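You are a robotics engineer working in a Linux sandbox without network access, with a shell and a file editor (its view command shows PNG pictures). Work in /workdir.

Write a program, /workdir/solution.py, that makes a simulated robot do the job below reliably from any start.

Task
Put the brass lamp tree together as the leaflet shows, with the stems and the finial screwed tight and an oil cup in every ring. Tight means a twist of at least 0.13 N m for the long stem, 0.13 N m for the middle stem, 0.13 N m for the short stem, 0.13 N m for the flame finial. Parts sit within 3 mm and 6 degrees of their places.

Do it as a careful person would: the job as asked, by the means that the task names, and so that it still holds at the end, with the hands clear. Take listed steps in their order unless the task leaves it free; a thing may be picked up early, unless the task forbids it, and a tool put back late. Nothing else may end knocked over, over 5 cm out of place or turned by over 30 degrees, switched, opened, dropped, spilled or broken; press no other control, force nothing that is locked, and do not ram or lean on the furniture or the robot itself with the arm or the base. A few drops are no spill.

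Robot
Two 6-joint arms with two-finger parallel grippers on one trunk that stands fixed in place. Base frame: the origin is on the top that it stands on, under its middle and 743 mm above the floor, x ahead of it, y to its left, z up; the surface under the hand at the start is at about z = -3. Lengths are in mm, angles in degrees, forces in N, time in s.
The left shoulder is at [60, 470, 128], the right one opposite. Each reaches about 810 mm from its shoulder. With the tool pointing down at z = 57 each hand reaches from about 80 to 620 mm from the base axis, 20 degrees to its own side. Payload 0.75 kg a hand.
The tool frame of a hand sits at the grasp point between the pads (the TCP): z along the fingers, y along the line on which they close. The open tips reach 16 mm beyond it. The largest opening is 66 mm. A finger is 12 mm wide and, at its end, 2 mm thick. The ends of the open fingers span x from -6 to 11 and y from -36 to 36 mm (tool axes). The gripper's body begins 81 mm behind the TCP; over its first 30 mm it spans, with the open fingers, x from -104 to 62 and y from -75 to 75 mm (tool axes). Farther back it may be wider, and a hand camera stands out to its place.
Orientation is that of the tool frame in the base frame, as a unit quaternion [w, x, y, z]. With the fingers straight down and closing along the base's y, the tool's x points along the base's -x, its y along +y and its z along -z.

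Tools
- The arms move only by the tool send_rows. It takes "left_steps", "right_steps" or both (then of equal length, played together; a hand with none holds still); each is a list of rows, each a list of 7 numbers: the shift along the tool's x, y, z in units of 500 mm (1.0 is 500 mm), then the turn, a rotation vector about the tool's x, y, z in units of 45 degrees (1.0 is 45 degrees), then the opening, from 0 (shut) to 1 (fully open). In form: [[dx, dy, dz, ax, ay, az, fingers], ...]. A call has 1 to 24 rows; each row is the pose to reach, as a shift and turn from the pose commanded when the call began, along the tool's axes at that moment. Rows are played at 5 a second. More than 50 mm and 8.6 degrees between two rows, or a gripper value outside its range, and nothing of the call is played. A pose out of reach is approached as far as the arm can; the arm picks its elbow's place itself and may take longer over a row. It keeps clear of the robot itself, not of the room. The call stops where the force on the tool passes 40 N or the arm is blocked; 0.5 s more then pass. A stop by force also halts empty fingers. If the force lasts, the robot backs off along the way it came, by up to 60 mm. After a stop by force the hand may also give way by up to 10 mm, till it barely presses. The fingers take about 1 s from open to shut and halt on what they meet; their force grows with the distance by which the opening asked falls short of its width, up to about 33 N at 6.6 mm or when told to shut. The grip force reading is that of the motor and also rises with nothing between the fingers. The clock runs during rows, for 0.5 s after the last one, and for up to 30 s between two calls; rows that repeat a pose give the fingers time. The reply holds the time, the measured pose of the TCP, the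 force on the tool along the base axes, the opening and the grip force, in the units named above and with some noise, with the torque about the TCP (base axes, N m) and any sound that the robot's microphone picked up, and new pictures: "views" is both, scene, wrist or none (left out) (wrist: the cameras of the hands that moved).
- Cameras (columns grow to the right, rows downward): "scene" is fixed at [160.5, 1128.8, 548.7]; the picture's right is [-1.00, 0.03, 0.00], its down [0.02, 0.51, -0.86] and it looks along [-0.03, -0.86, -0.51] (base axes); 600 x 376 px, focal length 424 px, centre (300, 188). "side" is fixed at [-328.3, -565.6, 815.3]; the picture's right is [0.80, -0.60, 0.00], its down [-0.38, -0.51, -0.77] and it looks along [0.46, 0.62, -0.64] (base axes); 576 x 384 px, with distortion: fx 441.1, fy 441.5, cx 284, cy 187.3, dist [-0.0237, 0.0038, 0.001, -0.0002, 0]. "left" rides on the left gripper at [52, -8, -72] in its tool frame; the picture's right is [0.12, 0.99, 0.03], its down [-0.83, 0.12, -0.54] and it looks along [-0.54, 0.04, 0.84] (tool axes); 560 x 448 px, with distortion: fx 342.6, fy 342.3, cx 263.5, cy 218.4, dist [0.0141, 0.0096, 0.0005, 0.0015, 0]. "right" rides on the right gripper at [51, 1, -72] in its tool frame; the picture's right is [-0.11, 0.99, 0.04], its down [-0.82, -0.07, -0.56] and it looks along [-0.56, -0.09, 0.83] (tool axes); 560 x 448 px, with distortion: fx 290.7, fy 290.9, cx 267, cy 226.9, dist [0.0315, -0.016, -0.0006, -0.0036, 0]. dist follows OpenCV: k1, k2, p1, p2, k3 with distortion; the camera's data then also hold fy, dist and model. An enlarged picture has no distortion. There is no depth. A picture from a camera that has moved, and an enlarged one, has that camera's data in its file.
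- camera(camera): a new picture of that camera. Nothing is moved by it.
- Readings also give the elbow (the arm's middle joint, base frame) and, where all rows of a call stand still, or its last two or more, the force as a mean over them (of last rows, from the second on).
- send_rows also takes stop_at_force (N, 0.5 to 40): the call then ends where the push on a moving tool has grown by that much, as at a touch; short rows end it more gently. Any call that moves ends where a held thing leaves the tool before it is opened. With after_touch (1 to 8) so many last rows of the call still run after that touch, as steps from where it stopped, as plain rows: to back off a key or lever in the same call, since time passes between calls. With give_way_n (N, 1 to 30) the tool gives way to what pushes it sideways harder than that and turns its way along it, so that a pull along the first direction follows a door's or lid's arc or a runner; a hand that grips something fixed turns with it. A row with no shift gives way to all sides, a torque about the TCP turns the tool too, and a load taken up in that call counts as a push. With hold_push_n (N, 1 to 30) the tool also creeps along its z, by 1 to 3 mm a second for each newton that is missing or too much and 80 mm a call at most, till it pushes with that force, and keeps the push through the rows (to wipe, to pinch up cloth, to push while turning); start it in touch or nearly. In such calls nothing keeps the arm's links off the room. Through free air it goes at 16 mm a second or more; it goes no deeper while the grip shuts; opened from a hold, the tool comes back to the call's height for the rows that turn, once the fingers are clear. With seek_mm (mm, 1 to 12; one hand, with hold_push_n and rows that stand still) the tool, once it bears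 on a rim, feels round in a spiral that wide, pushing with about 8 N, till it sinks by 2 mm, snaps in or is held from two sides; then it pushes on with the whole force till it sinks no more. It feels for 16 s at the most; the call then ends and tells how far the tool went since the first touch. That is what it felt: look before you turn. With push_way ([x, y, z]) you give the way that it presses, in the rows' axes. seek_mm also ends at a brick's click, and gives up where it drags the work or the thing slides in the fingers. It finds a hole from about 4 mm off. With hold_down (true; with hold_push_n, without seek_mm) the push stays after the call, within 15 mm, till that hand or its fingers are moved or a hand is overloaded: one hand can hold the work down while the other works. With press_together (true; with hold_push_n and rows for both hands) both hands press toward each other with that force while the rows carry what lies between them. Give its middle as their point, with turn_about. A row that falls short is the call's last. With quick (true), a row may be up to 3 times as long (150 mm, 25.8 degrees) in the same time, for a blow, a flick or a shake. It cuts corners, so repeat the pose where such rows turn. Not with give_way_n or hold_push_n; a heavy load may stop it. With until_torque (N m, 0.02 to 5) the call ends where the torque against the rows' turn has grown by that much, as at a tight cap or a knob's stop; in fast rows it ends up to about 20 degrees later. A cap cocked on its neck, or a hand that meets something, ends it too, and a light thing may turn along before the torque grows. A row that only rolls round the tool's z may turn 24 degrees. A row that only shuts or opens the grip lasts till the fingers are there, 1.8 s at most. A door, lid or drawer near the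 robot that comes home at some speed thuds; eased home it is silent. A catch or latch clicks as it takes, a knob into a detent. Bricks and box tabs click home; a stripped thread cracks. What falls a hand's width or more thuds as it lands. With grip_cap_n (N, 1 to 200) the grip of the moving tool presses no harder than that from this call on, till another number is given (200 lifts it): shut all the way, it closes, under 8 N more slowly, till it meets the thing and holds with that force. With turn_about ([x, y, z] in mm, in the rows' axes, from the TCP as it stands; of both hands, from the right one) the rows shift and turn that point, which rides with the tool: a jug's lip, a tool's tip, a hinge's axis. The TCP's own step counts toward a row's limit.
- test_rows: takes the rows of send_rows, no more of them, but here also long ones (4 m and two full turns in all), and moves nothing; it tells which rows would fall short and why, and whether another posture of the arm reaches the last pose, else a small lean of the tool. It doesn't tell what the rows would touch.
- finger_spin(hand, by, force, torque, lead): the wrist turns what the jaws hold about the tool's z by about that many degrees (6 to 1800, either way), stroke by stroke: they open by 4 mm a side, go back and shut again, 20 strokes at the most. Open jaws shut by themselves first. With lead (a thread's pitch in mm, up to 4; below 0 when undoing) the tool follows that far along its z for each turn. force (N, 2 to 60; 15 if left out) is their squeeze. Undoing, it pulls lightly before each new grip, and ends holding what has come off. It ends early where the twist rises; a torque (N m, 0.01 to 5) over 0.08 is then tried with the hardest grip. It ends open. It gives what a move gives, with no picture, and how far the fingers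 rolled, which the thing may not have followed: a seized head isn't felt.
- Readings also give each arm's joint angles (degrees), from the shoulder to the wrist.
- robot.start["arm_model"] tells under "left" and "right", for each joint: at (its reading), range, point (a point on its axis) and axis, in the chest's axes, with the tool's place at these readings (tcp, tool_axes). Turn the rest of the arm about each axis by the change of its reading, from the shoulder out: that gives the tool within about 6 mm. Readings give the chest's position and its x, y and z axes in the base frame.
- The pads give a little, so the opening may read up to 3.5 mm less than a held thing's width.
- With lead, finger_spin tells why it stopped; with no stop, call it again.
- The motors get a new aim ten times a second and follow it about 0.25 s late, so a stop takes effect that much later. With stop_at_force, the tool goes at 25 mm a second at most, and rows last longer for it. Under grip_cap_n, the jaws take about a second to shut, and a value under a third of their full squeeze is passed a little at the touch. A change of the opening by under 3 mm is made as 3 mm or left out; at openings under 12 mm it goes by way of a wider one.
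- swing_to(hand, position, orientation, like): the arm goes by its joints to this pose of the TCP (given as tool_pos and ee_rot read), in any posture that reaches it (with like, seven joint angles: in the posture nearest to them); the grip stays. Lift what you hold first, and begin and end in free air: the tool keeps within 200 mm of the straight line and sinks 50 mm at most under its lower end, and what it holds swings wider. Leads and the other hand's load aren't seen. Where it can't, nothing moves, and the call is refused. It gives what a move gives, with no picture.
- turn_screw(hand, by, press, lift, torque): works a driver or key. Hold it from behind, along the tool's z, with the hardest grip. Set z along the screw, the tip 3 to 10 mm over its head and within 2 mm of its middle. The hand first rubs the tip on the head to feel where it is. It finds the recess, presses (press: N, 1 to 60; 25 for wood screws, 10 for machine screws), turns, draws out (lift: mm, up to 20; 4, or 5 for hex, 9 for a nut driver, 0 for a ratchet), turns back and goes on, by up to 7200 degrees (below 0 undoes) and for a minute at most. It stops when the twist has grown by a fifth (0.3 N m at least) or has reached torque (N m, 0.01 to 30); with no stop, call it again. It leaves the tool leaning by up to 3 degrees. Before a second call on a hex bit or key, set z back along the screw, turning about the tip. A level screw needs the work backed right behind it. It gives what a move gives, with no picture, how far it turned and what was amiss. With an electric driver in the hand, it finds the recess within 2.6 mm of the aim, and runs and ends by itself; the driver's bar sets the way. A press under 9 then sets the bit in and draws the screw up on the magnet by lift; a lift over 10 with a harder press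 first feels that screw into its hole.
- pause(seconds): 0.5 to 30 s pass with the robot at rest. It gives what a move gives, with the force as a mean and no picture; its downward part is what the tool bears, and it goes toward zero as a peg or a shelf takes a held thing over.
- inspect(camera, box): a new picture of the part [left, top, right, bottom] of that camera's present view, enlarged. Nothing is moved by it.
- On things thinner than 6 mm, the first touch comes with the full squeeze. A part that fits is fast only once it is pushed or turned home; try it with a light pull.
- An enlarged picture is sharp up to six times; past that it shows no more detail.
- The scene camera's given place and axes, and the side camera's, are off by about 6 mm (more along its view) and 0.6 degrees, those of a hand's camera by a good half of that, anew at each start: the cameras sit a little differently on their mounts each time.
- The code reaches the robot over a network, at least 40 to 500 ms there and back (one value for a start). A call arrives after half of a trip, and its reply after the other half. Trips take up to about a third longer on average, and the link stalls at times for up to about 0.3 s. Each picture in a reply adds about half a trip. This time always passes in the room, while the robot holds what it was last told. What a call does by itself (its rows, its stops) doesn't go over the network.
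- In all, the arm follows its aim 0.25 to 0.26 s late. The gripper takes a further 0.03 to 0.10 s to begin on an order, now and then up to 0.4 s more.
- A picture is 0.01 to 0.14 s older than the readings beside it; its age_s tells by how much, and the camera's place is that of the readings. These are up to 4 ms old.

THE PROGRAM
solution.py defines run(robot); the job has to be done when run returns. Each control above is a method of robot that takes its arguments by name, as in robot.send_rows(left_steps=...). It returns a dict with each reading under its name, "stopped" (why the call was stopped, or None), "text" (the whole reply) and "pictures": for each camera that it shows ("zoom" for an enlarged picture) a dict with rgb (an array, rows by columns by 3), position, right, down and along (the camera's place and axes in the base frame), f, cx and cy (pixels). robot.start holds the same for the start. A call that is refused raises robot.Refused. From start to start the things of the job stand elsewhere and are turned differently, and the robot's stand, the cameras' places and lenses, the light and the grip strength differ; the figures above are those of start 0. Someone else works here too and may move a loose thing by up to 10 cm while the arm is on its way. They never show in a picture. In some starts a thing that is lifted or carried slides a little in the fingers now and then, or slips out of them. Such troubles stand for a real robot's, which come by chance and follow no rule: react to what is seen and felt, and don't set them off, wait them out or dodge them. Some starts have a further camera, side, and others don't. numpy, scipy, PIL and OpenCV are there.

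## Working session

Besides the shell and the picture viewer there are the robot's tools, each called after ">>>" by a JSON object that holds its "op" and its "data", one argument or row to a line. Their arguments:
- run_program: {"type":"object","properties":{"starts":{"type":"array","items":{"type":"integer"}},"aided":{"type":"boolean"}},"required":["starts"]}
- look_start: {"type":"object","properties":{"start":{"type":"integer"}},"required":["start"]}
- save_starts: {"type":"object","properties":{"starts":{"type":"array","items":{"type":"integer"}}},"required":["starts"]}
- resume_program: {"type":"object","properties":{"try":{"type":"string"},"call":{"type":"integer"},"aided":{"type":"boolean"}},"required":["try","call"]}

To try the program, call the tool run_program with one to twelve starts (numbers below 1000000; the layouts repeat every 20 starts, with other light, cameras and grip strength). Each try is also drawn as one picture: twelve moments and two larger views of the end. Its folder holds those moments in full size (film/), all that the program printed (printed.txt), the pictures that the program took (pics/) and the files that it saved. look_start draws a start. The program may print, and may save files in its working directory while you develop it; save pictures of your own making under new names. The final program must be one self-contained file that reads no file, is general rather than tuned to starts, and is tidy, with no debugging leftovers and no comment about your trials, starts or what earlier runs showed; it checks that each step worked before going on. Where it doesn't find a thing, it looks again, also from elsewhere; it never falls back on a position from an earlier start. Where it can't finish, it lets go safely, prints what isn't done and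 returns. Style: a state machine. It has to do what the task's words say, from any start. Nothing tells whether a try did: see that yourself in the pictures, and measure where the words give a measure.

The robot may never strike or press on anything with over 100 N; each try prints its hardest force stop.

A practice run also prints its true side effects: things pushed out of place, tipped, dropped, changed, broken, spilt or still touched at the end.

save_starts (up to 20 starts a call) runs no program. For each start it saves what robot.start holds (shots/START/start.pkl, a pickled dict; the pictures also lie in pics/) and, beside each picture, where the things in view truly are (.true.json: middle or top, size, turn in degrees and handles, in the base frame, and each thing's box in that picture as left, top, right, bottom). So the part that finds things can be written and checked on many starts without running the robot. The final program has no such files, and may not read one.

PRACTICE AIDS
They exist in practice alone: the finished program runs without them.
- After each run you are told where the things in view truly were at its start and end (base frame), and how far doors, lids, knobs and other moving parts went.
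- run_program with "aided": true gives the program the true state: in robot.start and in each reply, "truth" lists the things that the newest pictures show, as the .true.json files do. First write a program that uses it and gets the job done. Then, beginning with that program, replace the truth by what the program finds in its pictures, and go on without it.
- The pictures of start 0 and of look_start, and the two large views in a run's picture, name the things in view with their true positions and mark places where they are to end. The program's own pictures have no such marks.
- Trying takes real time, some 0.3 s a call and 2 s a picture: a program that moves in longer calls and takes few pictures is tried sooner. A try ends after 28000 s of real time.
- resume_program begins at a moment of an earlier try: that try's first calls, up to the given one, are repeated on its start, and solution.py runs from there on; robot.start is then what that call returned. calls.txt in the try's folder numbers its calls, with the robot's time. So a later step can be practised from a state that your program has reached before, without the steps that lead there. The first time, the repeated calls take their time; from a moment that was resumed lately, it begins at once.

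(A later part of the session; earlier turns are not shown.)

```bash
cd /workdir && cat src/a_geom.py src/b_parts.py src/e_arm.py
```

```text
import collections
import contextlib
import copy
import itertools

import cv2
import numpy as np
from scipy.sparse.csgraph import dijkstra
from scipy.spatial.transform import Rotation

# --------------------------------------------------------------------------------------
# Geometry: poses are 4 x 4 matrices, lengths in mm, angles in degrees
# --------------------------------------------------------------------------------------

UP = np.array([0.0, 0.0, 1.0])
norm = np.linalg.norm


def rot(vector):
    """Rotation matrix of a rotation vector."""
    return cv2.Rodrigues(np.radians(np.asarray(vector, float)))[0]


def rotvec(matrix):
    return Rotation.from_matrix(matrix[:3, :3]).as_rotvec(degrees=True)


def rx(angle):
    return rot([angle, 0, 0])


def ry(angle):
    return rot([0, angle, 0])


def rz(angle):
    return rot([0, 0, angle])


def pose(position=(0, 0, 0), rotation=None):
    result = np.eye(4)
    result[:3, 3] = position
    if rotation is not None:
        result[:3, :3] = rotation
    return result


def inverse(frame):
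    return pose(-frame[:3, :3].T @ frame[:3, 3], frame[:3, :3].T)


def apply(frame, points):
    return np.asarray(points, float) @ frame[:3, :3].T + frame[:3, 3]


def shifted(frame, shift):
    return pose(frame[:3, 3] + shift, frame[:3, :3])


def unit(vector):
    return np.asarray(vector, float) / max(norm(vector), 1e-9)


def wrap(angle, period=360.0):
    return (angle + period / 2) % period - period / 2


def heading(vector):
    return float(np.degrees(np.arctan2(vector[1], vector[0])))


def direction(angle):
    return rz(angle)[:, 0]


def angle_between(a, b):
    return float(np.degrees(np.arccos(np.clip(unit(a) @ unit(b), -1, 1))))


def slant(frame):
    """How far a frame's z is from straight up."""
    return angle_between(frame[:3, 2], UP)


def turn_onto(a, b):
    """The shortest rotation that takes direction a to direction b."""
    return rot(unit(np.cross(a, b)) * angle_between(a, b))


def circle(radius, z=0.0, centre=(0.0, 0.0), count=48):
    angles = np.linspace(0, 2 * np.pi, count, endpoint=False)
    return np.column_stack([centre[0] + radius * np.cos(angles),
                            centre[1] + radius * np.sin(angles), np.full(count, float(z))])


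def nudged(frame, change):
    """The frame shifted by change[:3] and turned about its own origin by change[3:]."""
    return pose(frame[:3, 3] + change[:3], rot(change[3:]) @ frame[:3, :3])


def spun(frame, step):
    """The frame at every step of a turn about its z."""
    return [frame @ pose(rotation=rz(angle)) for angle in range(0, 360, step)]


def stretched(frame, factor):
    return pose(frame[:3, 3] * factor, frame[:3, :3])


def placed(frame, pieces, scale=1.0):
    return [apply(frame, piece * scale) for piece in pieces]


# --------------------------------------------------------------------------------------
# The parts of the kit at their nominal size; each stands on z = 0 of its own frame
# --------------------------------------------------------------------------------------


def turned(profile, centre=(0.0, 0.0)):
    """Convex slices of the round body with this (radius, height) profile."""
    return [np.vstack([circle(*low, centre), circle(*high, centre)])
            for low, high in zip(profile, profile[1:]) if high[1] > low[1]]


class Part:
    """Convex pieces give the outline; rims are the sharp circles that show from above or from below."""

    def __init__(self, name, pieces, rims, seat, count=1, tilts=(0,), rings=(), lower_rims=()):
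        self.name, self.pieces, self.rims, self.lower_rims = name, pieces, rims, lower_rims
        self.seat = seat        # height of the face that carries the next part
        self.count = count
        self.tilts = tilts      # how it can rest on the table
        self.rings = rings      # middles of the rings of a cross
        self.points = np.vstack(pieces)
        self.height = self.points[:, 2].max()
        self.radius = norm(self.points[:, :2], axis=1).max()
        self.middle = UP * (14 if count > 1 else seat / 2)


def round_part(name, profile, rims, seat, **more):
    return Part(name, turned(profile), [circle(*rim) for rim in rims], seat, **more)


def cross_part(name, reach, ring, bore, hub=14.42, height=10.5):
    rings = [direction(90 * k) * reach for k in range(4)]
    pieces = turned([(hub, 0), (hub, height)])
    rims = [circle(hub, height), circle(4.5, height)]
    bar = np.array([(x, side * y, z) for x in (hub - 2, reach - ring + 2) for side in (-1, 1)
                    for y, z in ((2.4, 0.2), (3.8, 1.6), (3.8, 9), (2.4, 10.4))])
    for k, middle in enumerate(rings):
        pieces += turned([(ring, 0), (ring, height)], middle) + [bar @ rz(90 * k).T]
        rims += [circle(ring, height, middle), circle(bore, height, middle)]
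    return Part(name, pieces, rims, height, rings=rings)


def cup_part(name, spigot, shoulder, radius, waist, height):
    profile = [(spigot, 0), (spigot, 7.2), (shoulder, 7.2), (radius, waist), (radius, height)]
    return round_part(name, profile, [(radius, height), (radius - 1.54, height)], 7.2, count=4,
                      tilts=(0, heading([radius - spigot, waist]), 180),
                      lower_rims=[circle(spigot), circle(shoulder, 7.2)])


def studded_part(name, profile, top, rims=(), **more):
    seat = profile[-1][1]
    stud = [(4.1, seat), (4.1, top - 1.3), (2.8, top)]
    return round_part(name, profile + stud, [profile[-1], *rims], seat, **more)


FOOT = studded_part("foot", [(69.7, 0), (69.7, 6.8), (58, 9), (35, 20), (19.9, 32), (19.9, 35.3)], 75.6,
                    [(69.7, 6.8)])
DISH = round_part("drip dish", [(45.8, 0), (58.45, 14.6)],
                  [(58.45, 14.6), (57.05, 14.6), (11.45, 14.7), (4.55, 14.7)], 14.8)
COLLAR = round_part("collar", [(11.5, 0), (17.6, 3.4), (18.6, 7.6), (17.6, 11.4), (11.2, 14.8)],
                    [(4.55, 14.8)], 14.8)
CROWN = round_part("crown dish", [(16.2, 0), (28.85, 10.1)],
                   [(28.85, 10.1), (27.35, 10.1), (11.3, 10.2), (4.55, 10.2)], 10.4)
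LARGE_CROSS = cross_part("large cross", 84.3, 14.45, 10.83)
SMALL_CROSS = cross_part("small cross", 52.9, 12.37, 8.73)
LARGE_CUP = cup_part("large cup", 10.45, 14.6, 22.23, 15.4, 25)
SMALL_CUP = cup_part("small cup", 8.4, 12.5, 17.93, 15.2, 25.1)
LONG_STEM = studded_part("long stem", [(15.8, 0), (15.8, 9.6), (11.7, 14.8), (16.7, 34.1), (10.65, 59),
                                       (14.65, 63.5), (14.65, 67.5)], 89, tilts=(93.7, 0))
MIDDLE_STEM = studded_part("middle stem", [(14.7, 0), (14.7, 9.6), (10.6, 14.7), (15.4, 28.6), (9.55, 46.4),
                                           (13.6, 50.8), (13.6, 54.8)], 76.3, tilts=(94.7, 0))
SHORT_STEM = studded_part("short stem", [(13.75, 0), (13.75, 9.6), (9.7, 14.5), (13.3, 20.9), (13.35, 23.8),
                                         (8.8, 31.8), (12.55, 35.9), (12.55, 40)], 61.6, tilts=(96.8, 0))
FINIAL = round_part("finial", [(10.55, 0), (10.55, 9.5), (7.45, 14.7), (12.3, 23), (12.2, 26.1), (4.5, 40.5),
                               (1, 49.5)], [], 49.5, tilts=(85.6, 0, 115))
# The parts in the order in which the leaflet puts them together.
KIT = [FOOT, DISH, COLLAR, LONG_STEM, LARGE_CROSS, LARGE_CUP, MIDDLE_STEM, SMALL_CROSS, SMALL_CUP,
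       SHORT_STEM, CROWN, FINIAL]
CUPS = (LARGE_CUP, SMALL_CUP)
TIERS = {LARGE_CROSS: LARGE_CUP, SMALL_CROSS: SMALL_CUP}

PAD = np.array([3.5, 0.0, 11.0])     # the middle of the pads in the tool's frame
ON_AXIS = PAD * UP

# Where the pads take each part: the height on it, its width there, and how far the tool may lean.
Grip = collections.namedtuple("Grip", "height width lean pad", defaults=[PAD])
GRIPS = {FOOT: Grip(44, 8, 10), DISH: Grip(9.5, 23, 40), COLLAR: Grip(7.6, 35.5, 50), CROWN: Grip(8.5, 22.6, 30),
         LARGE_CROSS: Grip(6.5, 29, 20), SMALL_CROSS: Grip(6.5, 29, 20),
         LARGE_CUP: Grip(20, 44.5, 50), SMALL_CUP: Grip(20, 36, 50),
         LONG_STEM: Grip(34, 33.4, 50), MIDDLE_STEM: Grip(28.6, 31, 50), SHORT_STEM: Grip(22.5, 27, 50),
         FINIAL: Grip(23.7, 25, 50)}
# The same for screwing, with the part on the axis of the wrist.
SCREWED = {LONG_STEM: Grip(61, 29.3, 0, ON_AXIS), MIDDLE_STEM: Grip(48, 27.2, 0, ON_AXIS),
           SHORT_STEM: Grip(34, 25, 0, ON_AXIS), FINIAL: Grip(9.5, 22, 0, ON_AXIS)}


def fingers(opening):
    """The two fingers as convex pieces in the tool's frame."""
    sections = ((15.8, (-1.4, 8.5), (-0.2, 1.5)), (-45, (-23, 21.2), (5.8, 27)))
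    corners = np.array([(x, opening / 2 + y, z) for z, xs, ys in sections for x in xs for y in ys])
    return [corners * [1, side, 1] for side in (-1, 1)]


def hand_balls(opening, camera):
    """Balls (x, y, z, radius) that fill the hand, in the tool's frame."""
    finger = [(3.5, 1, 9, 4), (2, 3, 0, 7), (1, 6, -11, 9), (-7, 10, -25, 11), (8, 10, -25, 11),
              (-13, 15, -45, 14), (12, 15, -45, 14), (-16, 14, -68, 17), (18, 14, -68, 17)]
    body = [(0, y, -90, 22) for y in (-60, -30, 0, 30, 60)] + [
        (*camera, 19), (30, 0, -92, 18), (0, 0, -125, 40), (0, 0, -160, 38), (0, 0, -200, 44),
        (-50, 0, -131, 22), (-80, 0, -123, 31), (-100, 0, -119, 31)]
    return np.array([(x, side * (y + opening / 2), z, r) for x, y, z, r in finger for side in (-1, 1)] + body)


# --------------------------------------------------------------------------------------
# Moving an arm whose joints sag and stick
# --------------------------------------------------------------------------------------

OPEN = 66.0
WRIST, SHOULDER_AND_WRIST = [3, 4], [1, 3, 4]
SAG = np.array([0, 0.6, 0.54, 5.7, 2.3, 0])             # degrees for each unit of load
FRICTION = np.array([0.27, 0.12, 0.1, 0.04, 0.04, 0.3])  # degrees that a moving joint trails
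LOAD_FRICTION = np.array([0, 0.32, 0.28, 0, 0, 0])
EASY = LIMITS + [[3, 3, 26, 3, 115, 6], [-3, -3, -6, -3, -3, -6]]    # the joint ranges that are used


class Trouble(Exception):
    """A step did not go as it should."""


Load = collections.namedtuple("Load", "part frame")


class Arm(Linkage):
    """q is where the joints are, aim is where the present command is meant to hold them."""

    def __init__(self, robot, side):
        super().__init__(side, robot.start)
        self.robot = robot
        self.way = np.zeros(6)
        self.opening = OPEN
        self.load = None
        self.take(robot.start)
        self.goal = self.q
        self.shunned = []   # postures that have led to trouble

    def take(self, reply):
        self.q = self.aim = self.read_joints(reply)
        self.width = reply[self.side + "_grip_width"]
        self.twist = -self.read_tool(reply)[:3, 2] @ reply[self.side + "_wrist_torque"]

    def here(self):
        return self.tool(self.q)

    def solve(self, tool, slack=0.0):
        """Joint angles that truly put the tool there, or None where it is out of easy reach."""
        for angles in self.postures(tool)[:1]:
            q = self.unbent(angles)
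            if np.all(q > EASY[0] - slack) and np.all(q < EASY[1] + slack):
                return q
        return None

    def reach(self, tool):
        """The same, but at the edge of its reach the arm may lean the tool a little."""
        for lean, side in itertools.product((0, 1, 2, 4, 7, 11, 16), range(0, 360, 45)):
            q = self.solve(nudged(tool, np.append(np.zeros(3), lean * direction(side))), slack=2.5)
            if q is not None:
                return q
        raise Trouble(f"the {self.side} arm cannot reach that far")

    def command(self, q):
        """The pose to ask for so that the joints come to rest at q."""
        loads = self.loads(q)
        return self.links(q - SAG * loads + (FRICTION + LOAD_FRICTION * np.abs(loads)) * self.way)[6]

    def send(self, poses):
        """Play tool poses that are given relative to the present command."""
        rows = [[*(p[:3, 3] / 500), *(rotvec(p) / 45), self.opening / OPEN] for p in poses]
        reply = self.robot.send_rows(**{self.side + "_steps": np.array(rows).tolist()})
        self.take(reply)
        if reply["stopped"]:
            raise Trouble(f"the {self.side} arm was stopped: {reply['stopped']}")

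    def follow(self, path, pace=36.0, pressing=False):
        """Go through these joint angles at so many mm a row."""
        poses, last, self.goal = [self.command(self.aim)], self.aim, path[-1]
        for q in path:
            self.way = np.sign(np.round(q - last, 2))
            poses += [self.command(p) for p in np.linspace(last, q, 2 + int(np.abs(q - last).max() / 2))]
            last = q
        steps = [inverse(a) @ b for a, b in zip(poses, poses[1:])]
        run = np.cumsum([0] + [max(norm(s[:3, 3]) / pace, norm(rotvec(s)) / 8, 1e-6) for s in steps])
        base, stages = poses[0], np.linspace(0, run[-1], 2 + int(run[-1] / 20))
        for begin, end in zip(stages, stages[1:]):
            rows = np.arange(int(end - begin) + 3)
            speeds = np.minimum(np.minimum(rows, rows[::-1]) + 1, 3)
            marks = np.interp(begin + (end - begin) * np.cumsum(speeds) / speeds.sum(), run, range(len(run)))
            stops = [poses[k] @ pose(share * steps[k][:3, 3], rot(share * rotvec(steps[k])))
                     for k, share in ((int(m), m % 1) for m in marks * (1 - 1e-9))]
            self.send([inverse(base) @ stop for stop in stops + stops[-1:]])
            base = stops[-1]
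        if pressing:
            self.aim = last
        elif norm((self.tool(last) - self.here())[:3, 3]) > 30:
            raise Trouble(f"the {self.side} arm did not get where it was sent")

    def line(self, goal, pace=20.0, pressing=False):
        """Take the tool straight to this pose."""
        start = self.tool(self.aim)
        change = np.concatenate([goal[:3, 3] - start[:3, 3], rotvec(goal[:3, :3] @ start[:3, :3].T)])
        count = 1 + int(norm(change) / 15)
        path = [self.solve(nudged(start, change * k / count)) for k in range(1, count)]
        self.follow([q for q in path if q is not None] + [self.reach(goal)], pace, pressing)

    def nudge(self, point, shift, joints):
        """The change of these joints alone that shifts a point of the tool; the others stay stuck."""
        frames = self.links(self.bent(self.aim))
        origins, axes = self.pivots(frames)
        slopes = np.radians(np.cross(axes, apply(frames[6], point) - origins))
        change = np.zeros(6)
        change[joints] = np.linalg.lstsq(slopes[joints].T, shift, rcond=None)[0]
        change[5] = -change @ axes @ axes[5]
        return change

    def settle(self, goal, point, across=0.5, along=1.5):
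        """Creep until this point of the tool is where the goal has it. The wrist does the fine part."""
        for attempt in range(7):
            here = self.here()
            error = apply(goal, point) - apply(here, point)
            if attempt and norm(error) > 9:
                raise Trouble(f"something is in the way of the {self.side} hand")
            if attempt < 3 and (abs(error @ here[:3, 2]) > along or norm(error) > 5):
                self.line(goal, 6)
            elif norm(error @ here[:3, :2]) > across:
                self.follow([self.q + self.nudge(point, error, WRIST)])
            else:
                break

    def press(self, point, depth):
        """Lower a point of the tool slowly, against whatever it meets."""
        self.follow([self.aim + self.nudge(point, -depth * UP, SHOULDER_AND_WRIST)], 2, pressing=True)

    def roll(self, turn, step):
        """Roll the wrist by this angle, by at most the step in each row."""
        aim, calls = self.aim, 1 + int(abs(turn) / 170)
        angles = np.linspace(0, turn / calls, 2 + int(abs(turn) / calls / step))[1:]
        for _ in range(calls):
            self.send([pose(rotation=rz(angle)) for angle in angles])
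        self.aim = np.append(aim[:5], self.q[5])

    def grip(self, opening):
        aim, self.opening = self.aim, min(opening, OPEN)
        self.send([np.eye(4)] * 3)
        self.aim = aim

    def balls(self, q, opening, load_balls):
        """Balls that fill the arm from the elbow on, with what it carries."""
        frames = self.links(q + self.errors[:6])
        hand = np.vstack([hand_balls(opening, self.mount[:3, 3]), load_balls])
        hand[:, :3] = apply(frames[6], hand[:, :3])
        forearm = np.linspace(frames[2, :3, 3], frames[3, :3, 3], 7, endpoint=False)
        return np.vstack([hand, np.column_stack([forearm, np.full(7, 46)])])

    def picture(self, box=None):
        """A view from the hand's camera, enlarged to the box if one is given, the fingers masked."""
        if box is None:
            view = self.lens = View(self.robot.camera(camera=self.side)["pictures"][self.side], self.balance)
            if self.mount_quality < 0.9 and self.width > 60 and not self.load:
                self.check_mount(view)
        else:
            reply = self.robot.inspect(camera=self.side, box=[int(v) for v in box])
            view = View(reply["pictures"]["zoom"], self.balance)
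        view.q = self.nearest(view.given @ inverse(self.given_mount), self.q)
        view.hidden = view.paint(placed(inverse(self.eye()), fingers(self.width)), int(view.focal[0] / 150))
        return view

    def camera(self, view):
        return self.tool(view.q) @ self.eye()
```

```bash
cd /workdir && cat src/f_world.py
```

```text
# --------------------------------------------------------------------------------------
# What is known of the table: the parts on it, the lamp so far, and what else is in the way
# --------------------------------------------------------------------------------------

CELL = 20.0
GROUND = np.stack(np.meshgrid(np.arange(-240, 801, CELL), np.arange(-1000, 1001, CELL), indexing="ij"), axis=2)
LEVELS = np.arange(0.0, 241, 40)    # ground not seen to be bare may be taken up to the last of these
WALL = 900.0                        # and beside or behind the table, up to this
OWN_GROUND = 170                    # nothing but the robot and the parts stands nearer than this
GOOD = 0.62                         # least score of a match that is believed
DRAG = 1.5                          # degrees by which tightening a part above it turns the small cross


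def posts(pieces):
    """Upright cylinders (x, y, radius, bottom, top) round these convex pieces."""
    result = np.zeros((len(pieces), 5))
    for row, piece in zip(result, pieces):
        low, high = piece.min(axis=0), piece.max(axis=0)
        row[:2] = (low + high)[:2] / 2
        row[2:] = norm(piece[:, :2] - row[:2], axis=1).max(), low[2], high[2]
    return result


def clearance(balls, cylinders):
    """The least gap between any ball and any cylinder, up to 40 mm."""
    x, y, radius, bottom, top = cylinders.T
    low, high = (balls[:, :3] - balls[:, 3:]).min(axis=0) - 40, (balls[:, :3] + balls[:, 3:]).max(axis=0) + 40
    near = (x + radius > low[0]) & (x - radius < high[0]) & (y + radius > low[1]) & (y - radius < high[1])
    x, y, radius, bottom, top = cylinders[near & (top > low[2])].T
    beside = np.hypot(balls[:, :1] - x, balls[:, 1:2] - y) - radius
    above = np.maximum(balls[:, 2:3] - top, bottom - balls[:, 2:3])
    gaps = np.where((beside > 0) & (above > 0), np.hypot(beside, above), np.maximum(beside, above))
    return float((gaps - balls[:, 3:]).min(initial=40))


def on_level(view, camera, pixels, height):
    """Where the rays of these pixels meet a level plane."""
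    rays = view.rays(pixels) @ camera[:3, :3].T
    return camera[:3, 3] + rays * (height - camera[2, 3]) / np.minimum(rays[:, 2:], -0.05)


def pixels_of(mask, stride=1):
    return np.argwhere(mask[::stride, ::stride])[:, ::-1] * stride


def best_of(scored, count):
    return sorted(scored, key=lambda entry: -entry[0])[:count]


class World(Calibration):
    def __init__(self, robot):
        self.arms = [Arm(robot, "left"), Arm(robot, "right")]
        super().__init__(self.arms)
        self.things = []
        self.lamp = []      # Loads: the parts that are in place, with their frames in the room
        self.doubts = []    # places of brass that has not been recognised
        self.site = None    # where the lamp is to stand
        self.overviews = []
        self.heights = np.full(GROUND.shape[:2], LEVELS[-1])

    def nearest_arm(self, point):
        return min(self.arms, key=lambda arm: norm(arm.shoulder[:2] - point[:2]))

    def pieces_of(self, loads):
        return [piece for part, frame in loads for piece in placed(frame, part.pieces, self.scale)]

    def known(self, but=None):
        """All the parts whose place is known."""
        return self.lamp + [Load(thing.part, self.frame_of(thing)) for thing in self.things if thing is not but]

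    def drawn(self, view, camera, loads, margin=0):
        """Mask of the pixels that these parts cover."""
        return view.paint(placed(inverse(camera), self.pieces_of(loads)), int(margin))

    def load_balls(self, load):
        if load is None:
            return np.zeros((0, 4))
        points = load.part.points * self.scale
        points = points[np.unique(np.rint(points / 14), axis=0, return_index=True)[1]]
        return np.column_stack([apply(load.frame, points), np.full(len(points), 2.0)])

    def table_top(self):
        """The cells within the outline of the table as far as it has been seen."""
        top, bare = np.zeros(self.heights.shape, np.uint8), pixels_of(self.heights == 0)
        return cv2.fillConvexPoly(top, cv2.convexHull(np.int32(bare)), 1) if len(bare) else top

    def on_table(self, point):
        return norm(GROUND[self.table_top() > 0] - point[:2], axis=1).min() < CELL

    def elbow_room(self):
        """The cells that the arms may be over: before the robot, over the table and just beside it."""
        before = (GROUND[..., 0] < 630) & (np.abs(GROUND[..., 1]) < 650) & (GROUND[..., 0] > GROUND[0, 0, 0])
        return before | (cv2.dilate(self.table_top(), np.ones((1, 11), np.uint8)) > 0)

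    def obstacles(self, arm, but=None):
        """Cylinders round everything that this arm must not touch."""
        heights = self.heights * (GROUND[..., 0] > OWN_GROUND)
        heights[~self.elbow_room()] = WALL
        steps = heights > cv2.erode(heights, np.ones((3, 3)))
        ground = [(x, y, CELL / 2, -50, top) for (x, y), top in zip(GROUND[steps], heights[steps])]
        robot = [(0, 0, 47, -50, 55), (0, 0, 38, -50, 110), (-15, 0, 30, -50, 900), (0, 0, 2000, -50, self.table)]
        for each in self.arms:
            robot += [(*each.shoulder[:2], 76, -50, 160), (*each.shoulder[:2], 117, -50, 82)]
            robot += [(x, y, 45, -50, 8) for x, y, _ in circle(95, centre=each.shoulder, count=8)[1::2]]
            if arm and each is not arm:
                robot += [(x, y, r + 10, z - r, z + r)
                          for x, y, z, r in each.balls(each.q, each.width, self.load_balls(each.load))]
        return np.vstack([np.reshape(ground + robot, (-1, 5)), posts(self.pieces_of(self.known(but)))])

    def future_lamp(self, until=FINIAL):
        """Cylinders round the room that the lamp will take when it is this part's turn."""
        cylinders, height = [np.zeros((0, 5))], self.table
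        for part in (part for part in KIT[:KIT.index(until)] if part not in CUPS):
            cylinders.append([(*self.site, (part.radius + 9) * self.scale, height - 3, height + 30)] if part.rings
                             else posts(self.pieces_of([(part, pose([*self.site, height]))])))
            height += part.seat * self.scale
        return np.vstack(cylinders)

    def to_go(self):
        """The parts that are not on the lamp yet, in the leaflet's order."""
        return [part for part in KIT for _ in range(part.count - len(self.on_lamp(part)))]

    def on_lamp(self, *parts):
        return [load for load in self.lamp if load.part in parts]

    def take_off(self, load):
        self.lamp = [other for other in self.lamp if other is not load]

    def top(self):
        """The last part on the lamp's axis."""
        return [load for load in self.lamp if load.part not in CUPS][-1]

    def carrier(self, part):
        """What this part is to sit on."""
        return self.on_lamp(KIT[KIT.index(part) - 1])[0] if part in CUPS else self.top()

    def depth(self, part):
        """How far over its seat this part meets its ring or its stud."""
        if part in CUPS:
            return part.seat * self.scale
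        tip = max(frame[2, 3] + each.height * self.scale for each, frame in self.lamp if each not in CUPS)
        return tip - self.top().frame[2, 3] - self.top().part.seat * self.scale

    def lamp_is_gone(self):
        """The trouble to raise then. A bare foot is looked for again like any loose part."""
        if len(self.lamp) == 1:
            self.doubts.append(self.lamp.pop().frame[:3, 3])
        return Trouble("the lamp is not where it was")

    def shift_lamp(self, shift):
        self.site = self.site + shift[:2]
        for load in self.lamp:
            load.frame[:3, 3] += shift

    def tier(self, cross, angle=0.0):
        """A cross and its cups as they would be, turned about the lamp's axis."""
        turn = pose([*self.site, 0], rz(angle)) @ pose([*-self.site, 0])
        return [Load(part, turn @ frame) for part, frame in self.on_lamp(cross, TIERS[cross])]

    def turn_tier(self, cross, angle):
        for load, goal in zip(self.on_lamp(cross, TIERS[cross]), self.tier(cross, angle)):
            load.frame[:] = goal.frame

    def stagger_error(self):
        """The turn of the small cross that would bring its arms midway between those of the large one."""
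        large, small = (heading(load.frame[:3, 0]) for load in self.on_lamp(*TIERS))
        return wrap(large + 45 - small, 90)

    def rough_heading(self, view, camera, cross):
        """The turn of a tier that explains the most of the brass in the view."""
        below = self.drawn(view, camera, self.on_lamp(*KIT[:KIT.index(cross)]))
        votes = (view.brass * 1 - view.bare) * ~(view.hidden | below)
        return max(range(-45, 45, 3), key=lambda angle: votes[self.drawn(view, camera, self.tier(cross, angle))].sum())

    def seats(self, part):
        """The frames in which this part may go on the lamp."""
        carrier, frame = self.carrier(part)
        face = frame[:3, 3] + carrier.seat * self.scale * UP
        if part is SMALL_CROSS:
            large = self.on_lamp(LARGE_CROSS)[0].frame
            return spun(pose(face, rz(heading(large[:3, 0]) + 45 + 2 * DRAG)), 90)
        if part not in CUPS:
            return spun(pose(face), 20)
        filled = [load.frame[:3, 3] - face for load in self.on_lamp(part)]
        rings = [frame[:3, :3] @ ring * self.scale for ring in carrier.rings]
        rings = [ring for ring in rings if all(norm(ring - cup) > 30 for cup in filled)]
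        if len(filled) == 1:    # the loose cross stays level with its cups opposite each other
            rings = [min(rings, key=lambda ring: ring @ filled[0])]
        return [each for ring in rings for each in spun(pose(face + ring - part.seat * self.scale * UP), 20)]

    def clash(self, one, other):
        """Whether two things on the table would take the same room."""
        middles = [apply(self.frame_of(thing), thing.part.middle * self.scale)[:2] for thing in (one, other)]
        return one.perch is None and other.perch is None and norm(np.subtract(*middles)) < 18

    def missing(self):
        """The parts whose place is not known. Of too many alike, the worst matches were something else."""
        wanted, kept = self.to_go(), []
        for thing in sorted(self.things, key=lambda thing: -thing.score):
            if thing.score > 0 and thing.part in wanted and not any(self.clash(thing, other) for other in kept):
                wanted.remove(thing.part)
                kept.append(thing)
        self.things = kept
        return wanted

    def map_ground(self):
        self.heights[:] = LEVELS[-1]
        for arm, view in self.overviews:
            self.carve(view, arm.camera(view))

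    def carve(self, view, camera):
        """Whatever shows against the bare table, or lies under a known part, is free."""
        bare = ~grown(~view.bare & ~self.drawn(view, camera, self.known(), 7), 1)
        for level in LEVELS:
            points = apply(inverse(camera), np.insert(GROUND.reshape(-1, 2), 2, self.table + level, axis=1))
            pixels = view.project(points)
            free = view.shows(pixels) & (points[:, 2] > 50) & (norm(points, axis=1) < 2 * camera[2, 3])
            free[free] = bare[tuple(np.rint(pixels[free, ::-1]).astype(int).T)]
            self.heights[free.reshape(self.heights.shape) & (self.heights > level)] = level

    def guesses(self, view, camera, mask, part, tilt):
        """How a part that rests like this might make a patch of brass: likeness, thing, frame and resting frame."""
        pixels = pixels_of(mask, 3)
        middle = apply(self.frame_of(Thing(part, tilt, [0, 0, 0])), part.middle)
        ground = on_level(view, camera, pixels, middle[2])
        spot, order = ground.mean(axis=0), 4 if part.rings else 2
        axis = np.angle((((ground - spot) @ [1, 1j, 0]) ** order).sum(), deg=True) / order
        for yaw in axis + np.arange(0, 360, 360 if tilt % 180 == 0 else 30 if part in CUPS else 180):
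            thing = Thing(part, tilt, [*(spot - rz(yaw) @ middle)[:2], yaw])
            frame = self.to_camera(camera, self.frame_of(thing))
            drawn = pixels_of(view.paint(placed(frame, part.pieces)) & ~view.hidden, 3)
            if 0.6 < len(drawn) / len(pixels) < 1.7:
                seen, meant = (unit(view.rays(each.mean(axis=0))[0]) for each in (pixels, drawn))
                distance = norm(spot - camera[:3, 3]) / self.scale
                moved = shifted(frame, distance * (seen * np.sqrt(len(drawn) / len(pixels)) - meant))
                yield likeness(view, mask, part, moved, frame), thing, moved, frame

    def identify(self, view, camera, mask):
        """The part that explains a patch of brass best: score, thing and match."""
        guesses = [guess for part in dict.fromkeys(self.to_go()) for tilt in part.tilts
                   for guess in best_of(self.guesses(view, camera, mask, part, tilt), 2)]
        results = [(0.0, None, None)]
        for (_, thing, moved, frame), reaches in itertools.product(best_of(guesses, 9), (NEAR, FAR)):
            match = fit(view, thing.part, moved, reaches, (20, 20, 20, 5, 5, 5))
            results.append((match.quality * likeness(view, mask, thing.part, match.frame, frame), thing, match))
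        return best_of(results, 1)[0]

    def enter(self, arm, view, thing, match):
        """Note a part that has been recognised, as a new one or as one seen before."""
        for known in self.things:
            if known.part is thing.part and norm((known.place - thing.place)[:2]) < 30:
                if known.perch is not None:
                    known.score = 0.0
                elif known.tilt == thing.tilt:
                    turn = 90 * round((known.place[2] - thing.place[2]) / 90) if thing.part.rings else 0
                    known.score = max(known.score, thing.score) + thing.score / 10
                    thing, match = known, match._replace(frame=match.frame @ pose(rotation=rz(turn)))
                    break
        else:
            self.things.append(thing)
        self.add(arm, view.q, thing, match)
        self.adjust()

    def scan(self, arm, repeats=0, thorough=False):
        """Look closely at every patch of brass in view that is not known, and at so many that are."""
        view = arm.picture()
        for thing in self.things:
            drawn = self.drawn(view, arm.camera(view), [(thing.part, self.frame_of(thing))])
            if self.site is not None and (drawn & view.bare).sum() > 0.8 * drawn.sum() > 100:
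                thing.score = 0.0
        view.hidden |= self.drawn(view, arm.camera(view), self.lamp, 2)
        for mask in view.blobs(120):
            camera, pixels = arm.camera(view), pixels_of(mask)
            strange = pixels_of(mask & view.brass & ~self.drawn(view, camera, self.known(), 4))
            known = len(strange) < min(0.2 * len(pixels), 400)
            spot = on_level(view, camera, (pixels if known else strange).mean(axis=0), self.table + 12)[0]
            size = np.sqrt(len(pixels)) * apply(inverse(camera), spot)[2] / view.focal[0]
            round_it = grown(mask, 8) & ~grown(mask, 3) & ~view.hidden
            if not 15 < size < 175 or (view.bare & round_it).sum() < (0.25 if thorough else 0.5) * round_it.sum():
                continue
            whole = view.shows(pixels_of(grown(mask, 1) & ~mask)).mean() > (0.55 if self.lamp else 0.92)
            if whole and (repeats > 0 or not known) and angle_between(camera[:3, 3] - spot, UP) < 48:
                repeats -= known
                known |= self.examine(arm, view, pixels)
            if thorough and not known and angle_between(camera[:3, 3] - spot, UP) < 48 and self.on_table(spot):
                known = any(self.hunt(arm, part, spot) for part in dict.fromkeys(self.missing()))
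            if not known:
                self.doubts.append(spot)
        self.overviews.append((arm, view))
        if sum(sighting.linkage is arm for sighting in self.sightings) > 1:
            self.carve(view, arm.camera(view))

    def examine(self, arm, view, pixels):
        """Enlarge a patch of brass and note what it is; tells whether it was recognised."""
        box = np.concatenate([pixels.min(axis=0) - 8, pixels.max(axis=0) + 9]).clip(0, np.tile(view.size, 2))
        close = arm.picture(box)
        close.hidden |= self.drawn(close, arm.camera(close), self.lamp, close.focal[0] / 120)
        columns, rows = np.rint(close.project(100 * view.rays(pixels))).clip(0, close.size - 1).astype(int).T
        found = [self.recognise(arm, close, patch) or sum(self.recognise(arm, close, half, False)
                                                          for half in halves(patch)) == 2
                 for patch in close.blobs(500) if patch[rows, columns].mean() > 0.15]
        return bool(found) and all(found)

    def recognise(self, arm, view, patch, whole=True):
        """Half a patch has to match better, and as something more telling than the disc of an upright stem."""
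        score, thing, match = self.identify(view, arm.camera(view), patch)
        if score < GOOD or not whole and (score < GOOD + 0.1 or thing.part in SCREWED and not thing.tilt):
            return False
        thing.score = score
        self.enter(arm, view, thing, match)
        return True

    def close_up(self, arm, points, distance, covers):
        """An enlarged view of these points and of this distance round them, the covering parts masked."""
        points = apply(inverse(arm.here() @ arm.eye()), points)
        pixels, size = arm.lens.project(points), arm.lens.size
        margin = 3 + distance * arm.lens.focal[0] / max(points[:, 2].max(), 50)
        view = arm.picture([*(pixels.min(axis=0) - margin).clip(0, size - 24),
                            *(pixels.max(axis=0) + margin).clip(24, size)])
        view.hidden |= self.drawn(view, arm.camera(view), covers, view.focal[0] / 150)
        return view

    def match(self, arm, part, frame, distance, covers=(), focus=None):
        """Enlarge the place where a part or its focus should be, and fit it within this distance of there."""
        points = apply(frame, self.scale * (part.points if focus is None else focus))
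        view = self.close_up(arm, points, distance, covers)
        return view, fit(view, part, slide(view, part, self.to_camera(arm.camera(view), frame), distance))

    def hunt(self, arm, part, point):
        """Where brass lies on brass, try every way that a part may lie near a point, by its edges alone."""
        covers = [load for load in self.lamp if load.part is part or load.frame[2, 3] > point[2] - 5]
        covers += self.known()[len(self.lamp):]
        view = self.close_up(arm, [point], 35 + norm(part.points - part.middle, axis=1).max(), covers)
        camera, results = arm.camera(view), []
        for tilt in (*part.tilts, 72, 140) if len(part.tilts) > 1 else (0, 22):
            yaws = range(0, 360, 360 if tilt % 180 == 0 else 45 if tilt < 45 else 15)
            for yaw, spin in itertools.product(yaws, range(0, 90, 15 if part.rings else 90)):
                frame = pose(point, rz(yaw) @ ry(tilt) @ rz(spin)) @ pose(-self.scale * part.middle)
                frame = slide(view, part, self.to_camera(camera, frame), 35)
                match = fit(view, part, frame, FAR, (10, 10, 20, 10, 10, 10))
                whole = view.paint(placed(match.frame, part.pieces))
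                shown = (whole & ~view.hidden & ~view.bare).sum() / (whole.sum() + 1)
                results.append((match.quality * np.sqrt(shown), match.frame))
        score, frame = best_of(results, 1)[0]
        if score > GOOD:
            self.things.append(thing_at(part, camera @ stretched(frame, self.scale), perched=True))
            self.things[-1].score = score / 2
        return score > GOOD

    def fused(self, arm, view, part, expected, match, spread):
        """The frame in the room that agrees best with a match and with what was expected."""
        camera = arm.camera(view)
        guess = self.to_camera(camera, expected)
        axes = np.kron(np.eye(2), camera[:3, :3])
        prior = axes.T @ np.diag(1 / np.square(spread, dtype=float)) @ axes
        information = trust(match)
        change = np.linalg.solve(information + prior, information @ mismatch(part, guess, match.frame))
        return camera @ stretched(nudged(guess, change), self.scale)


def likeness(view, mask, part, frame, resting):
    """How well a part in this frame covers the mask, at about the size it has on the table."""
    drawn = view.paint(placed(frame, part.pieces)) & ~view.hidden
    size = np.log(norm(frame[:3, 3]) / norm(resting[:3, 3]))
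    return (drawn & mask).sum() / (drawn | mask).sum() * np.exp(-(size / 0.22) ** 2)
```

```bash
cd /workdir && cat src/i_job.py
```

```text
# --------------------------------------------------------------------------------------
# The job: each state does its work and returns the next state
# --------------------------------------------------------------------------------------

# Points on the left half of the table whose views cover it; the right half mirrors them.
SURVEY = [(280, 110), (480, 110), (80, 130), (120, 290), (300, 370), (500, 370), (470, 630), (270, 620), (90, 670)]
PATIENCE = 12   # how often a state may come round for one part before the job is given up


class Job:
    def __init__(self, robot):
        self.robot, self.world = robot, World(robot)
        self.hands = [Hand(self.world, arm) for arm in self.world.arms]
        self.hand = self.hands[0]
        self.move = NO_MOVE
        self.tight = set()
        self.clue = np.array([250.0, 0.0])      # where a missing part is most likely to be
        self.sides = itertools.count(0, 100)    # every new look is from another side
        self.visits = collections.Counter()     # how often each state has been entered at each step

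    def run(self):
        state = self.survey
        while state:
            visit = state, len(self.world.lamp)
            self.visits[visit] += 1
            try:
                state = state() if self.visits[visit] <= PATIENCE else self.finish()
            except (Trouble, self.robot.Refused) as trouble:
                print("Trouble:", trouble)
                state = self.recover

    def use(self, arm):
        """Work with this arm, the other one out of its way."""
        if arm is None:
            raise Trouble("no arm can make the next move")
        for hand in self.hands:
            if hand.arm is not arm:
                self.hand = hand
                hand.park()
        self.hand = self.hands[self.world.arms.index(arm)]
        return self.hand

    def look(self, point, distance, side=None, steepness=78):
        """Bring the camera that has the better view to bear on a point; tells whether one can."""
        side = next(self.sides) if side is None else side
        views = {arm: Planner(self.world, arm).viewpoint(np.asarray(point, float), distance, side, steepness)
                 for arm in self.world.arms}
        arm = min(views, key=lambda each: views[each].cost + 15 * (each is not self.hand.arm))
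        if views[arm].frame is not None:
            self.use(arm).travel(views[arm].frame)
        return views[arm].frame is not None

    # Finding the parts

    def survey(self):
        for arm in self.world.arms:
            arm.line(pose([*arm.here()[:2, 3] * [0.9, 1] + [0, arm.shoulder[1] / 12], 290], DOWN), 30)
        for arm in self.world.arms:
            for k, (x, y) in enumerate(SURVEY):
                point = np.array([x, y * np.sign(arm.shoulder[1]), 0])
                tool = Planner(self.world, arm).viewpoint(point, 400, 130 * k, 78).frame
                if tool is not None:
                    self.use(arm).travel(tool)
                    self.world.scan(arm, repeats=2)
        return self.search

    def search(self):
        """Look for the parts that are not accounted for: where there was doubt, on the lamp, and everywhere."""
        world, cleared = self.world, [(0, 0)]
        self.clear_up_doubts(cleared)
        if world.lamp and norm(self.clue - world.site) < 130:
            self.search_lamp(cleared)
        grid = [np.array([x, side * y, 0]) for side in (1, -1) for x, y in SURVEY]
        for point in sorted(grid, key=lambda spot: norm(spot[:2] - self.clue)):
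            if world.missing() and self.look(point, 330):
                world.scan(self.hand.arm)
                self.clear_up_doubts(cleared)
        if world.lamp:
            self.search_lamp(cleared)
        if world.missing():
            raise Trouble("not found: " + ", ".join(part.name for part in world.missing()))
        world.doubts = []
        return self.choose if world.lamp else self.choose_site

    def clear_up_doubts(self, cleared):
        """Look closely at the brass that has not been recognised."""
        world = self.world
        while world.missing() and len(cleared) < 25:
            known = np.array([thing.place[:2] for thing in world.things] + cleared)
            world.doubts = [spot for spot in world.doubts if norm(known - spot[:2], axis=1).min() > 25]
            if not world.doubts:
                return
            point = min(world.doubts, key=lambda spot: norm(spot[:2] - self.clue))
            cleared.append(point[:2])
            if self.look(point, 300):
                world.scan(self.hand.arm, repeats=int(world.site is None), thorough=world.site is not None)

    def search_lamp(self, cleared):
        """Look in between the arms of the large cross: in the drip dish, on the foot and on the crosses."""
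        world = self.world
        first = sum(heading(cross.frame[:3, 0]) for cross in world.on_lamp(LARGE_CROSS)) + 45
        storeys = [[(30, world.table + 60), (70, world.table + 22)]]
        storeys += [[(40, cross.frame[2, 3] + 25)] for cross in world.on_lamp(*TIERS)]
        for storey, side in itertools.product(storeys[::-1], first + np.arange(0, 360, 90)):
            nooks = [[*(world.site + radius * direction(side)[:2]), height] for radius, height in storey]
            if world.missing() and self.look(nooks[0], 240, side, steepness=50):
                world.scan(self.hand.arm, thorough=storey is storeys[0])
                any(world.hunt(self.hand.arm, part, point) for part in world.missing()[:1] for point in nooks)
        self.clear_up_doubts(cleared)

    # Getting the foot to where the lamp can be built

    def choose_site(self):
        """The lamp stays where its foot is, unless no arm would reach its top there."""
        world = self.world
        world.map_ground()
        foot = next(thing for thing in world.things if thing.part is FOOT)
        arm = world.nearest_arm(foot.place)
        for side in (0, 120, 240):
            tool = Planner(world, arm).viewpoint(np.append(foot.place[:2], 30), 220, side, 78).frame
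            if tool is not None:
                self.use(arm).travel(tool)
                self.hand.measure(foot)
        world.site = best_site(world, foot)
        if norm(world.site - foot.place[:2]) > 1:
            return self.clear_way
        world.things.remove(foot)
        world.lamp.append(Load(FOOT, world.frame_of(foot)))
        return self.choose

    def clear_way(self):
        world = self.world
        foot = next(thing for thing in world.things if thing.part is FOOT)
        for thing in in_the_way(world, foot, world.site):
            self.move = Errand(world, thing).aside()
            return self.pick
        goal = shifted(world.frame_of(foot), [*(world.site - foot.place[:2]), 0])
        self.move = Errand(world, foot).move(foot, [Choice(0, goal)])
        return self.drag

    def drag(self):
        self.use(self.move.arm).drag(self.move)
        return self.choose_site

    # Building

    def choose(self):
        """Find the next move towards the leaflet's next step."""
        world = self.world
        if not world.lamp:
            return self.clear_way
        if world.top().part in SCREWED.keys() - self.tight:
            return self.resume_screwing
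        if not world.to_go():
            return self.finish
        part = world.to_go()[0]
        for thing in world.things if part in (DISH, LARGE_CROSS) else ():
            if thing.part is not part and norm(thing.place[:2] - world.site) < 240:
                self.move = Errand(world, thing).before_it_is_shut_in()
                if self.move.arm:
                    return self.pick
        things = [thing for thing in world.things if thing.part is part]
        if part in SCREWED and any(not thing.tilt and norm(thing.place[:2] - world.site) < 5 for thing in things):
            world.things.remove(things[0])      # it has stayed on its stud
            world.lamp.append(Load(part, world.seats(part)[0]))
            return self.resume_screwing
        self.move = cheapest([NO_MOVE] + [Errand(world, thing).towards(world.seats(part)) for thing in things])
        if self.move.arm:
            return self.pick
        for thing in things:    # they may not lie as they seemed to
            world.things.remove(thing)
            world.doubts.append(np.append(thing.place[:2], 0))
        return self.search

    def pick(self):
        move = self.move
        hand = self.use(move.arm)
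        if move.final and move.thing.part is DISH:      # the dish will hide the foot from this hand
            hand.travel(move.target @ move.grasp @ BACK_OFF @ BACK_OFF)
            hand.locate(self.world.top())
        hand.pick(move)
        return self.put_on if move.final else self.put_down

    def put_down(self):
        self.hand.set_down(self.move.target)
        return self.choose

    def put_on(self):
        hand, part, target = self.hand, self.move.thing.part, self.move.target
        if part in SCREWED:     # begin with the wrist rolled far back
            q = hand.arm.reach(hand.holding(target, HOVER))
            hand.put_on(target @ pose(rotation=rz(q[5] + (120 if q[4] > 100 else 145))))
            hand.run_down(quick_strokes=5 if part is FINIAL else 2)
            return self.tighten
        hand.put_on(target)
        hand.withdraw()
        return self.check

    def over_the_top(self):
        """Bring the nearer hand over the lamp's top part."""
        world = self.world
        part, frame = world.top()
        hand = self.use(world.nearest_arm(world.site))
        turn = rz(heading(world.site - hand.arm.shoulder[:2])) @ DOWN
        hand.travel(pose(apply(frame, (part.height * world.scale + 30) * UP), turn))
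        return hand

    def resume_screwing(self):
        self.over_the_top().run_down(quick_strokes=0)
        return self.tighten

    def tighten(self):
        self.hand.tighten()
        self.tight.add(self.world.top().part)
        self.hand.withdraw()
        return self.check

    def check(self):
        """See that the last part sits where it should; look again from elsewhere before doubting it."""
        world, load, found = self.world, self.world.lamp[-1], None
        twice_tight = load.part in self.tight and self.visits[self.tighten, len(world.lamp)] > 1
        for again in range(3):
            if again:
                self.look(load.frame[:3, 3], 170, steepness=60)
            frame = self.hand.see_on_lamp(load, 12, [10] * 6)
            if twice_tight or (frame is not None and (frame - load.frame)[2, 3] < 3.5 and slant(frame) < 5.5):
                tier_is_full = load.part is SMALL_CUP and SMALL_CUP not in world.to_go()
                return self.inspect if tier_is_full or load.part in (MIDDLE_STEM, SHORT_STEM, FINIAL) else self.choose
            found = frame if found is None else found
        if load.part in self.tight:
            self.tight.remove(load.part)
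        else:
            world.take_off(load)
            world.things += [] if found is None else [thing_at(load.part, found, perched=True)]
        raise Trouble(f"the {load.part.name} is not seated")

    def inspect(self):
        """Look at the lamp from above: where it stands, how its crosses are turned, whether the cups are in."""
        world = self.world
        crosses = [cross for cross in TIERS if world.on_lamp(cross)]
        cups = [cup for cross in crosses for cup in world.on_lamp(TIERS[cross])]
        seen = np.zeros(len(cups), bool)
        for distance in (300, 260, 220, 280):
            if self.look(world.on_lamp(FOOT, *crosses)[-1].frame[:3, 3], distance):
                self.hand.find_lamp()
                seen |= np.array([shows for cross in crosses for shows in self.hand.see_cups(cross)], bool)
                if seen.all():
                    break
        for cup in itertools.compress(cups, ~seen):
            world.take_off(cup)
        if world.to_go()[:1] in ([SHORT_STEM], [CROWN]):
            state, leeway, tries = (self.loosen, 2.5, 2) if SHORT_STEM in self.tight else (self.stagger, 1.3, 5)
            if abs(self.swing()) > leeway and self.visits[state, len(world.lamp)] < tries:
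                return state
        return self.search

    def swing(self):
        """The turn that the small cross needs, allowing for what the screwing still to come will do to it."""
        return self.world.stagger_error() + DRAG * len({SHORT_STEM, FINIAL} - self.tight)

    def loosen(self):
        """The short stem has taken the small cross too far along: undo it a little."""
        self.tight.remove(SHORT_STEM)
        self.over_the_top().loosen()
        return self.inspect

    def stagger(self):
        """Bring the arms of the small cross midway between those of the large one."""
        world, moves = self.world, []
        angle = np.clip(self.swing(), -20, 20)
        for (part, frame), goal in zip(world.tier(SMALL_CROSS)[1:], world.tier(SMALL_CROSS, angle)[1:]):
            cup = Thing(part, 0, frame[:3, 3], perch=frame)
            moves.append(Errand(world, cup).move(cup, [Choice(0, goal.frame)]))
        move = cheapest(moves)
        hand = self.use(move.arm)
        world.things.append(move.thing)
        hand.swing_tier(move)
        world.turn_tier(SMALL_CROSS, angle)
        return self.inspect

    def recover(self):
        """Get the hand free, then find out how things stand."""
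        world, arm = self.world, self.hand.arm
        self.clue = arm.here()[:2, 3]
        world.doubts.append(np.append(self.clue, 0))
        arm.shunned.append(arm.goal)
        self.hand.get_free()
        if world.lamp and world.top().part in SCREWED.keys() - self.tight:
            self.look(world.top().frame[:3, 3], 170, steepness=60)
            if self.hand.see_on_lamp(world.top(), 12) is None:
                world.take_off(world.top())
        return self.inspect if world.lamp and norm(self.clue - world.site) < 250 else self.search

    def finish(self):
        for hand in self.hands:
            for step in (hand.get_free, hand.park):
                with contextlib.suppress(Trouble, self.robot.Refused):
                    step()
        loose = [load.part for load in self.world.on_lamp(*SCREWED) if load.part not in self.tight]
        undone = [f"{part.name} not tight" for part in loose]
        undone += [f"{count} x {part.name} not on" for part, count in collections.Counter(self.world.to_go()).items()]
        if self.world.on_lamp(SMALL_CROSS) and abs(self.world.stagger_error()) > 6:
            undone.append("small cross not midway between the arms of the large one")
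        print("Not done: " + ", ".join(undone) if undone else "The lamp is together.")


def run(robot):
    Job(robot).run()
```

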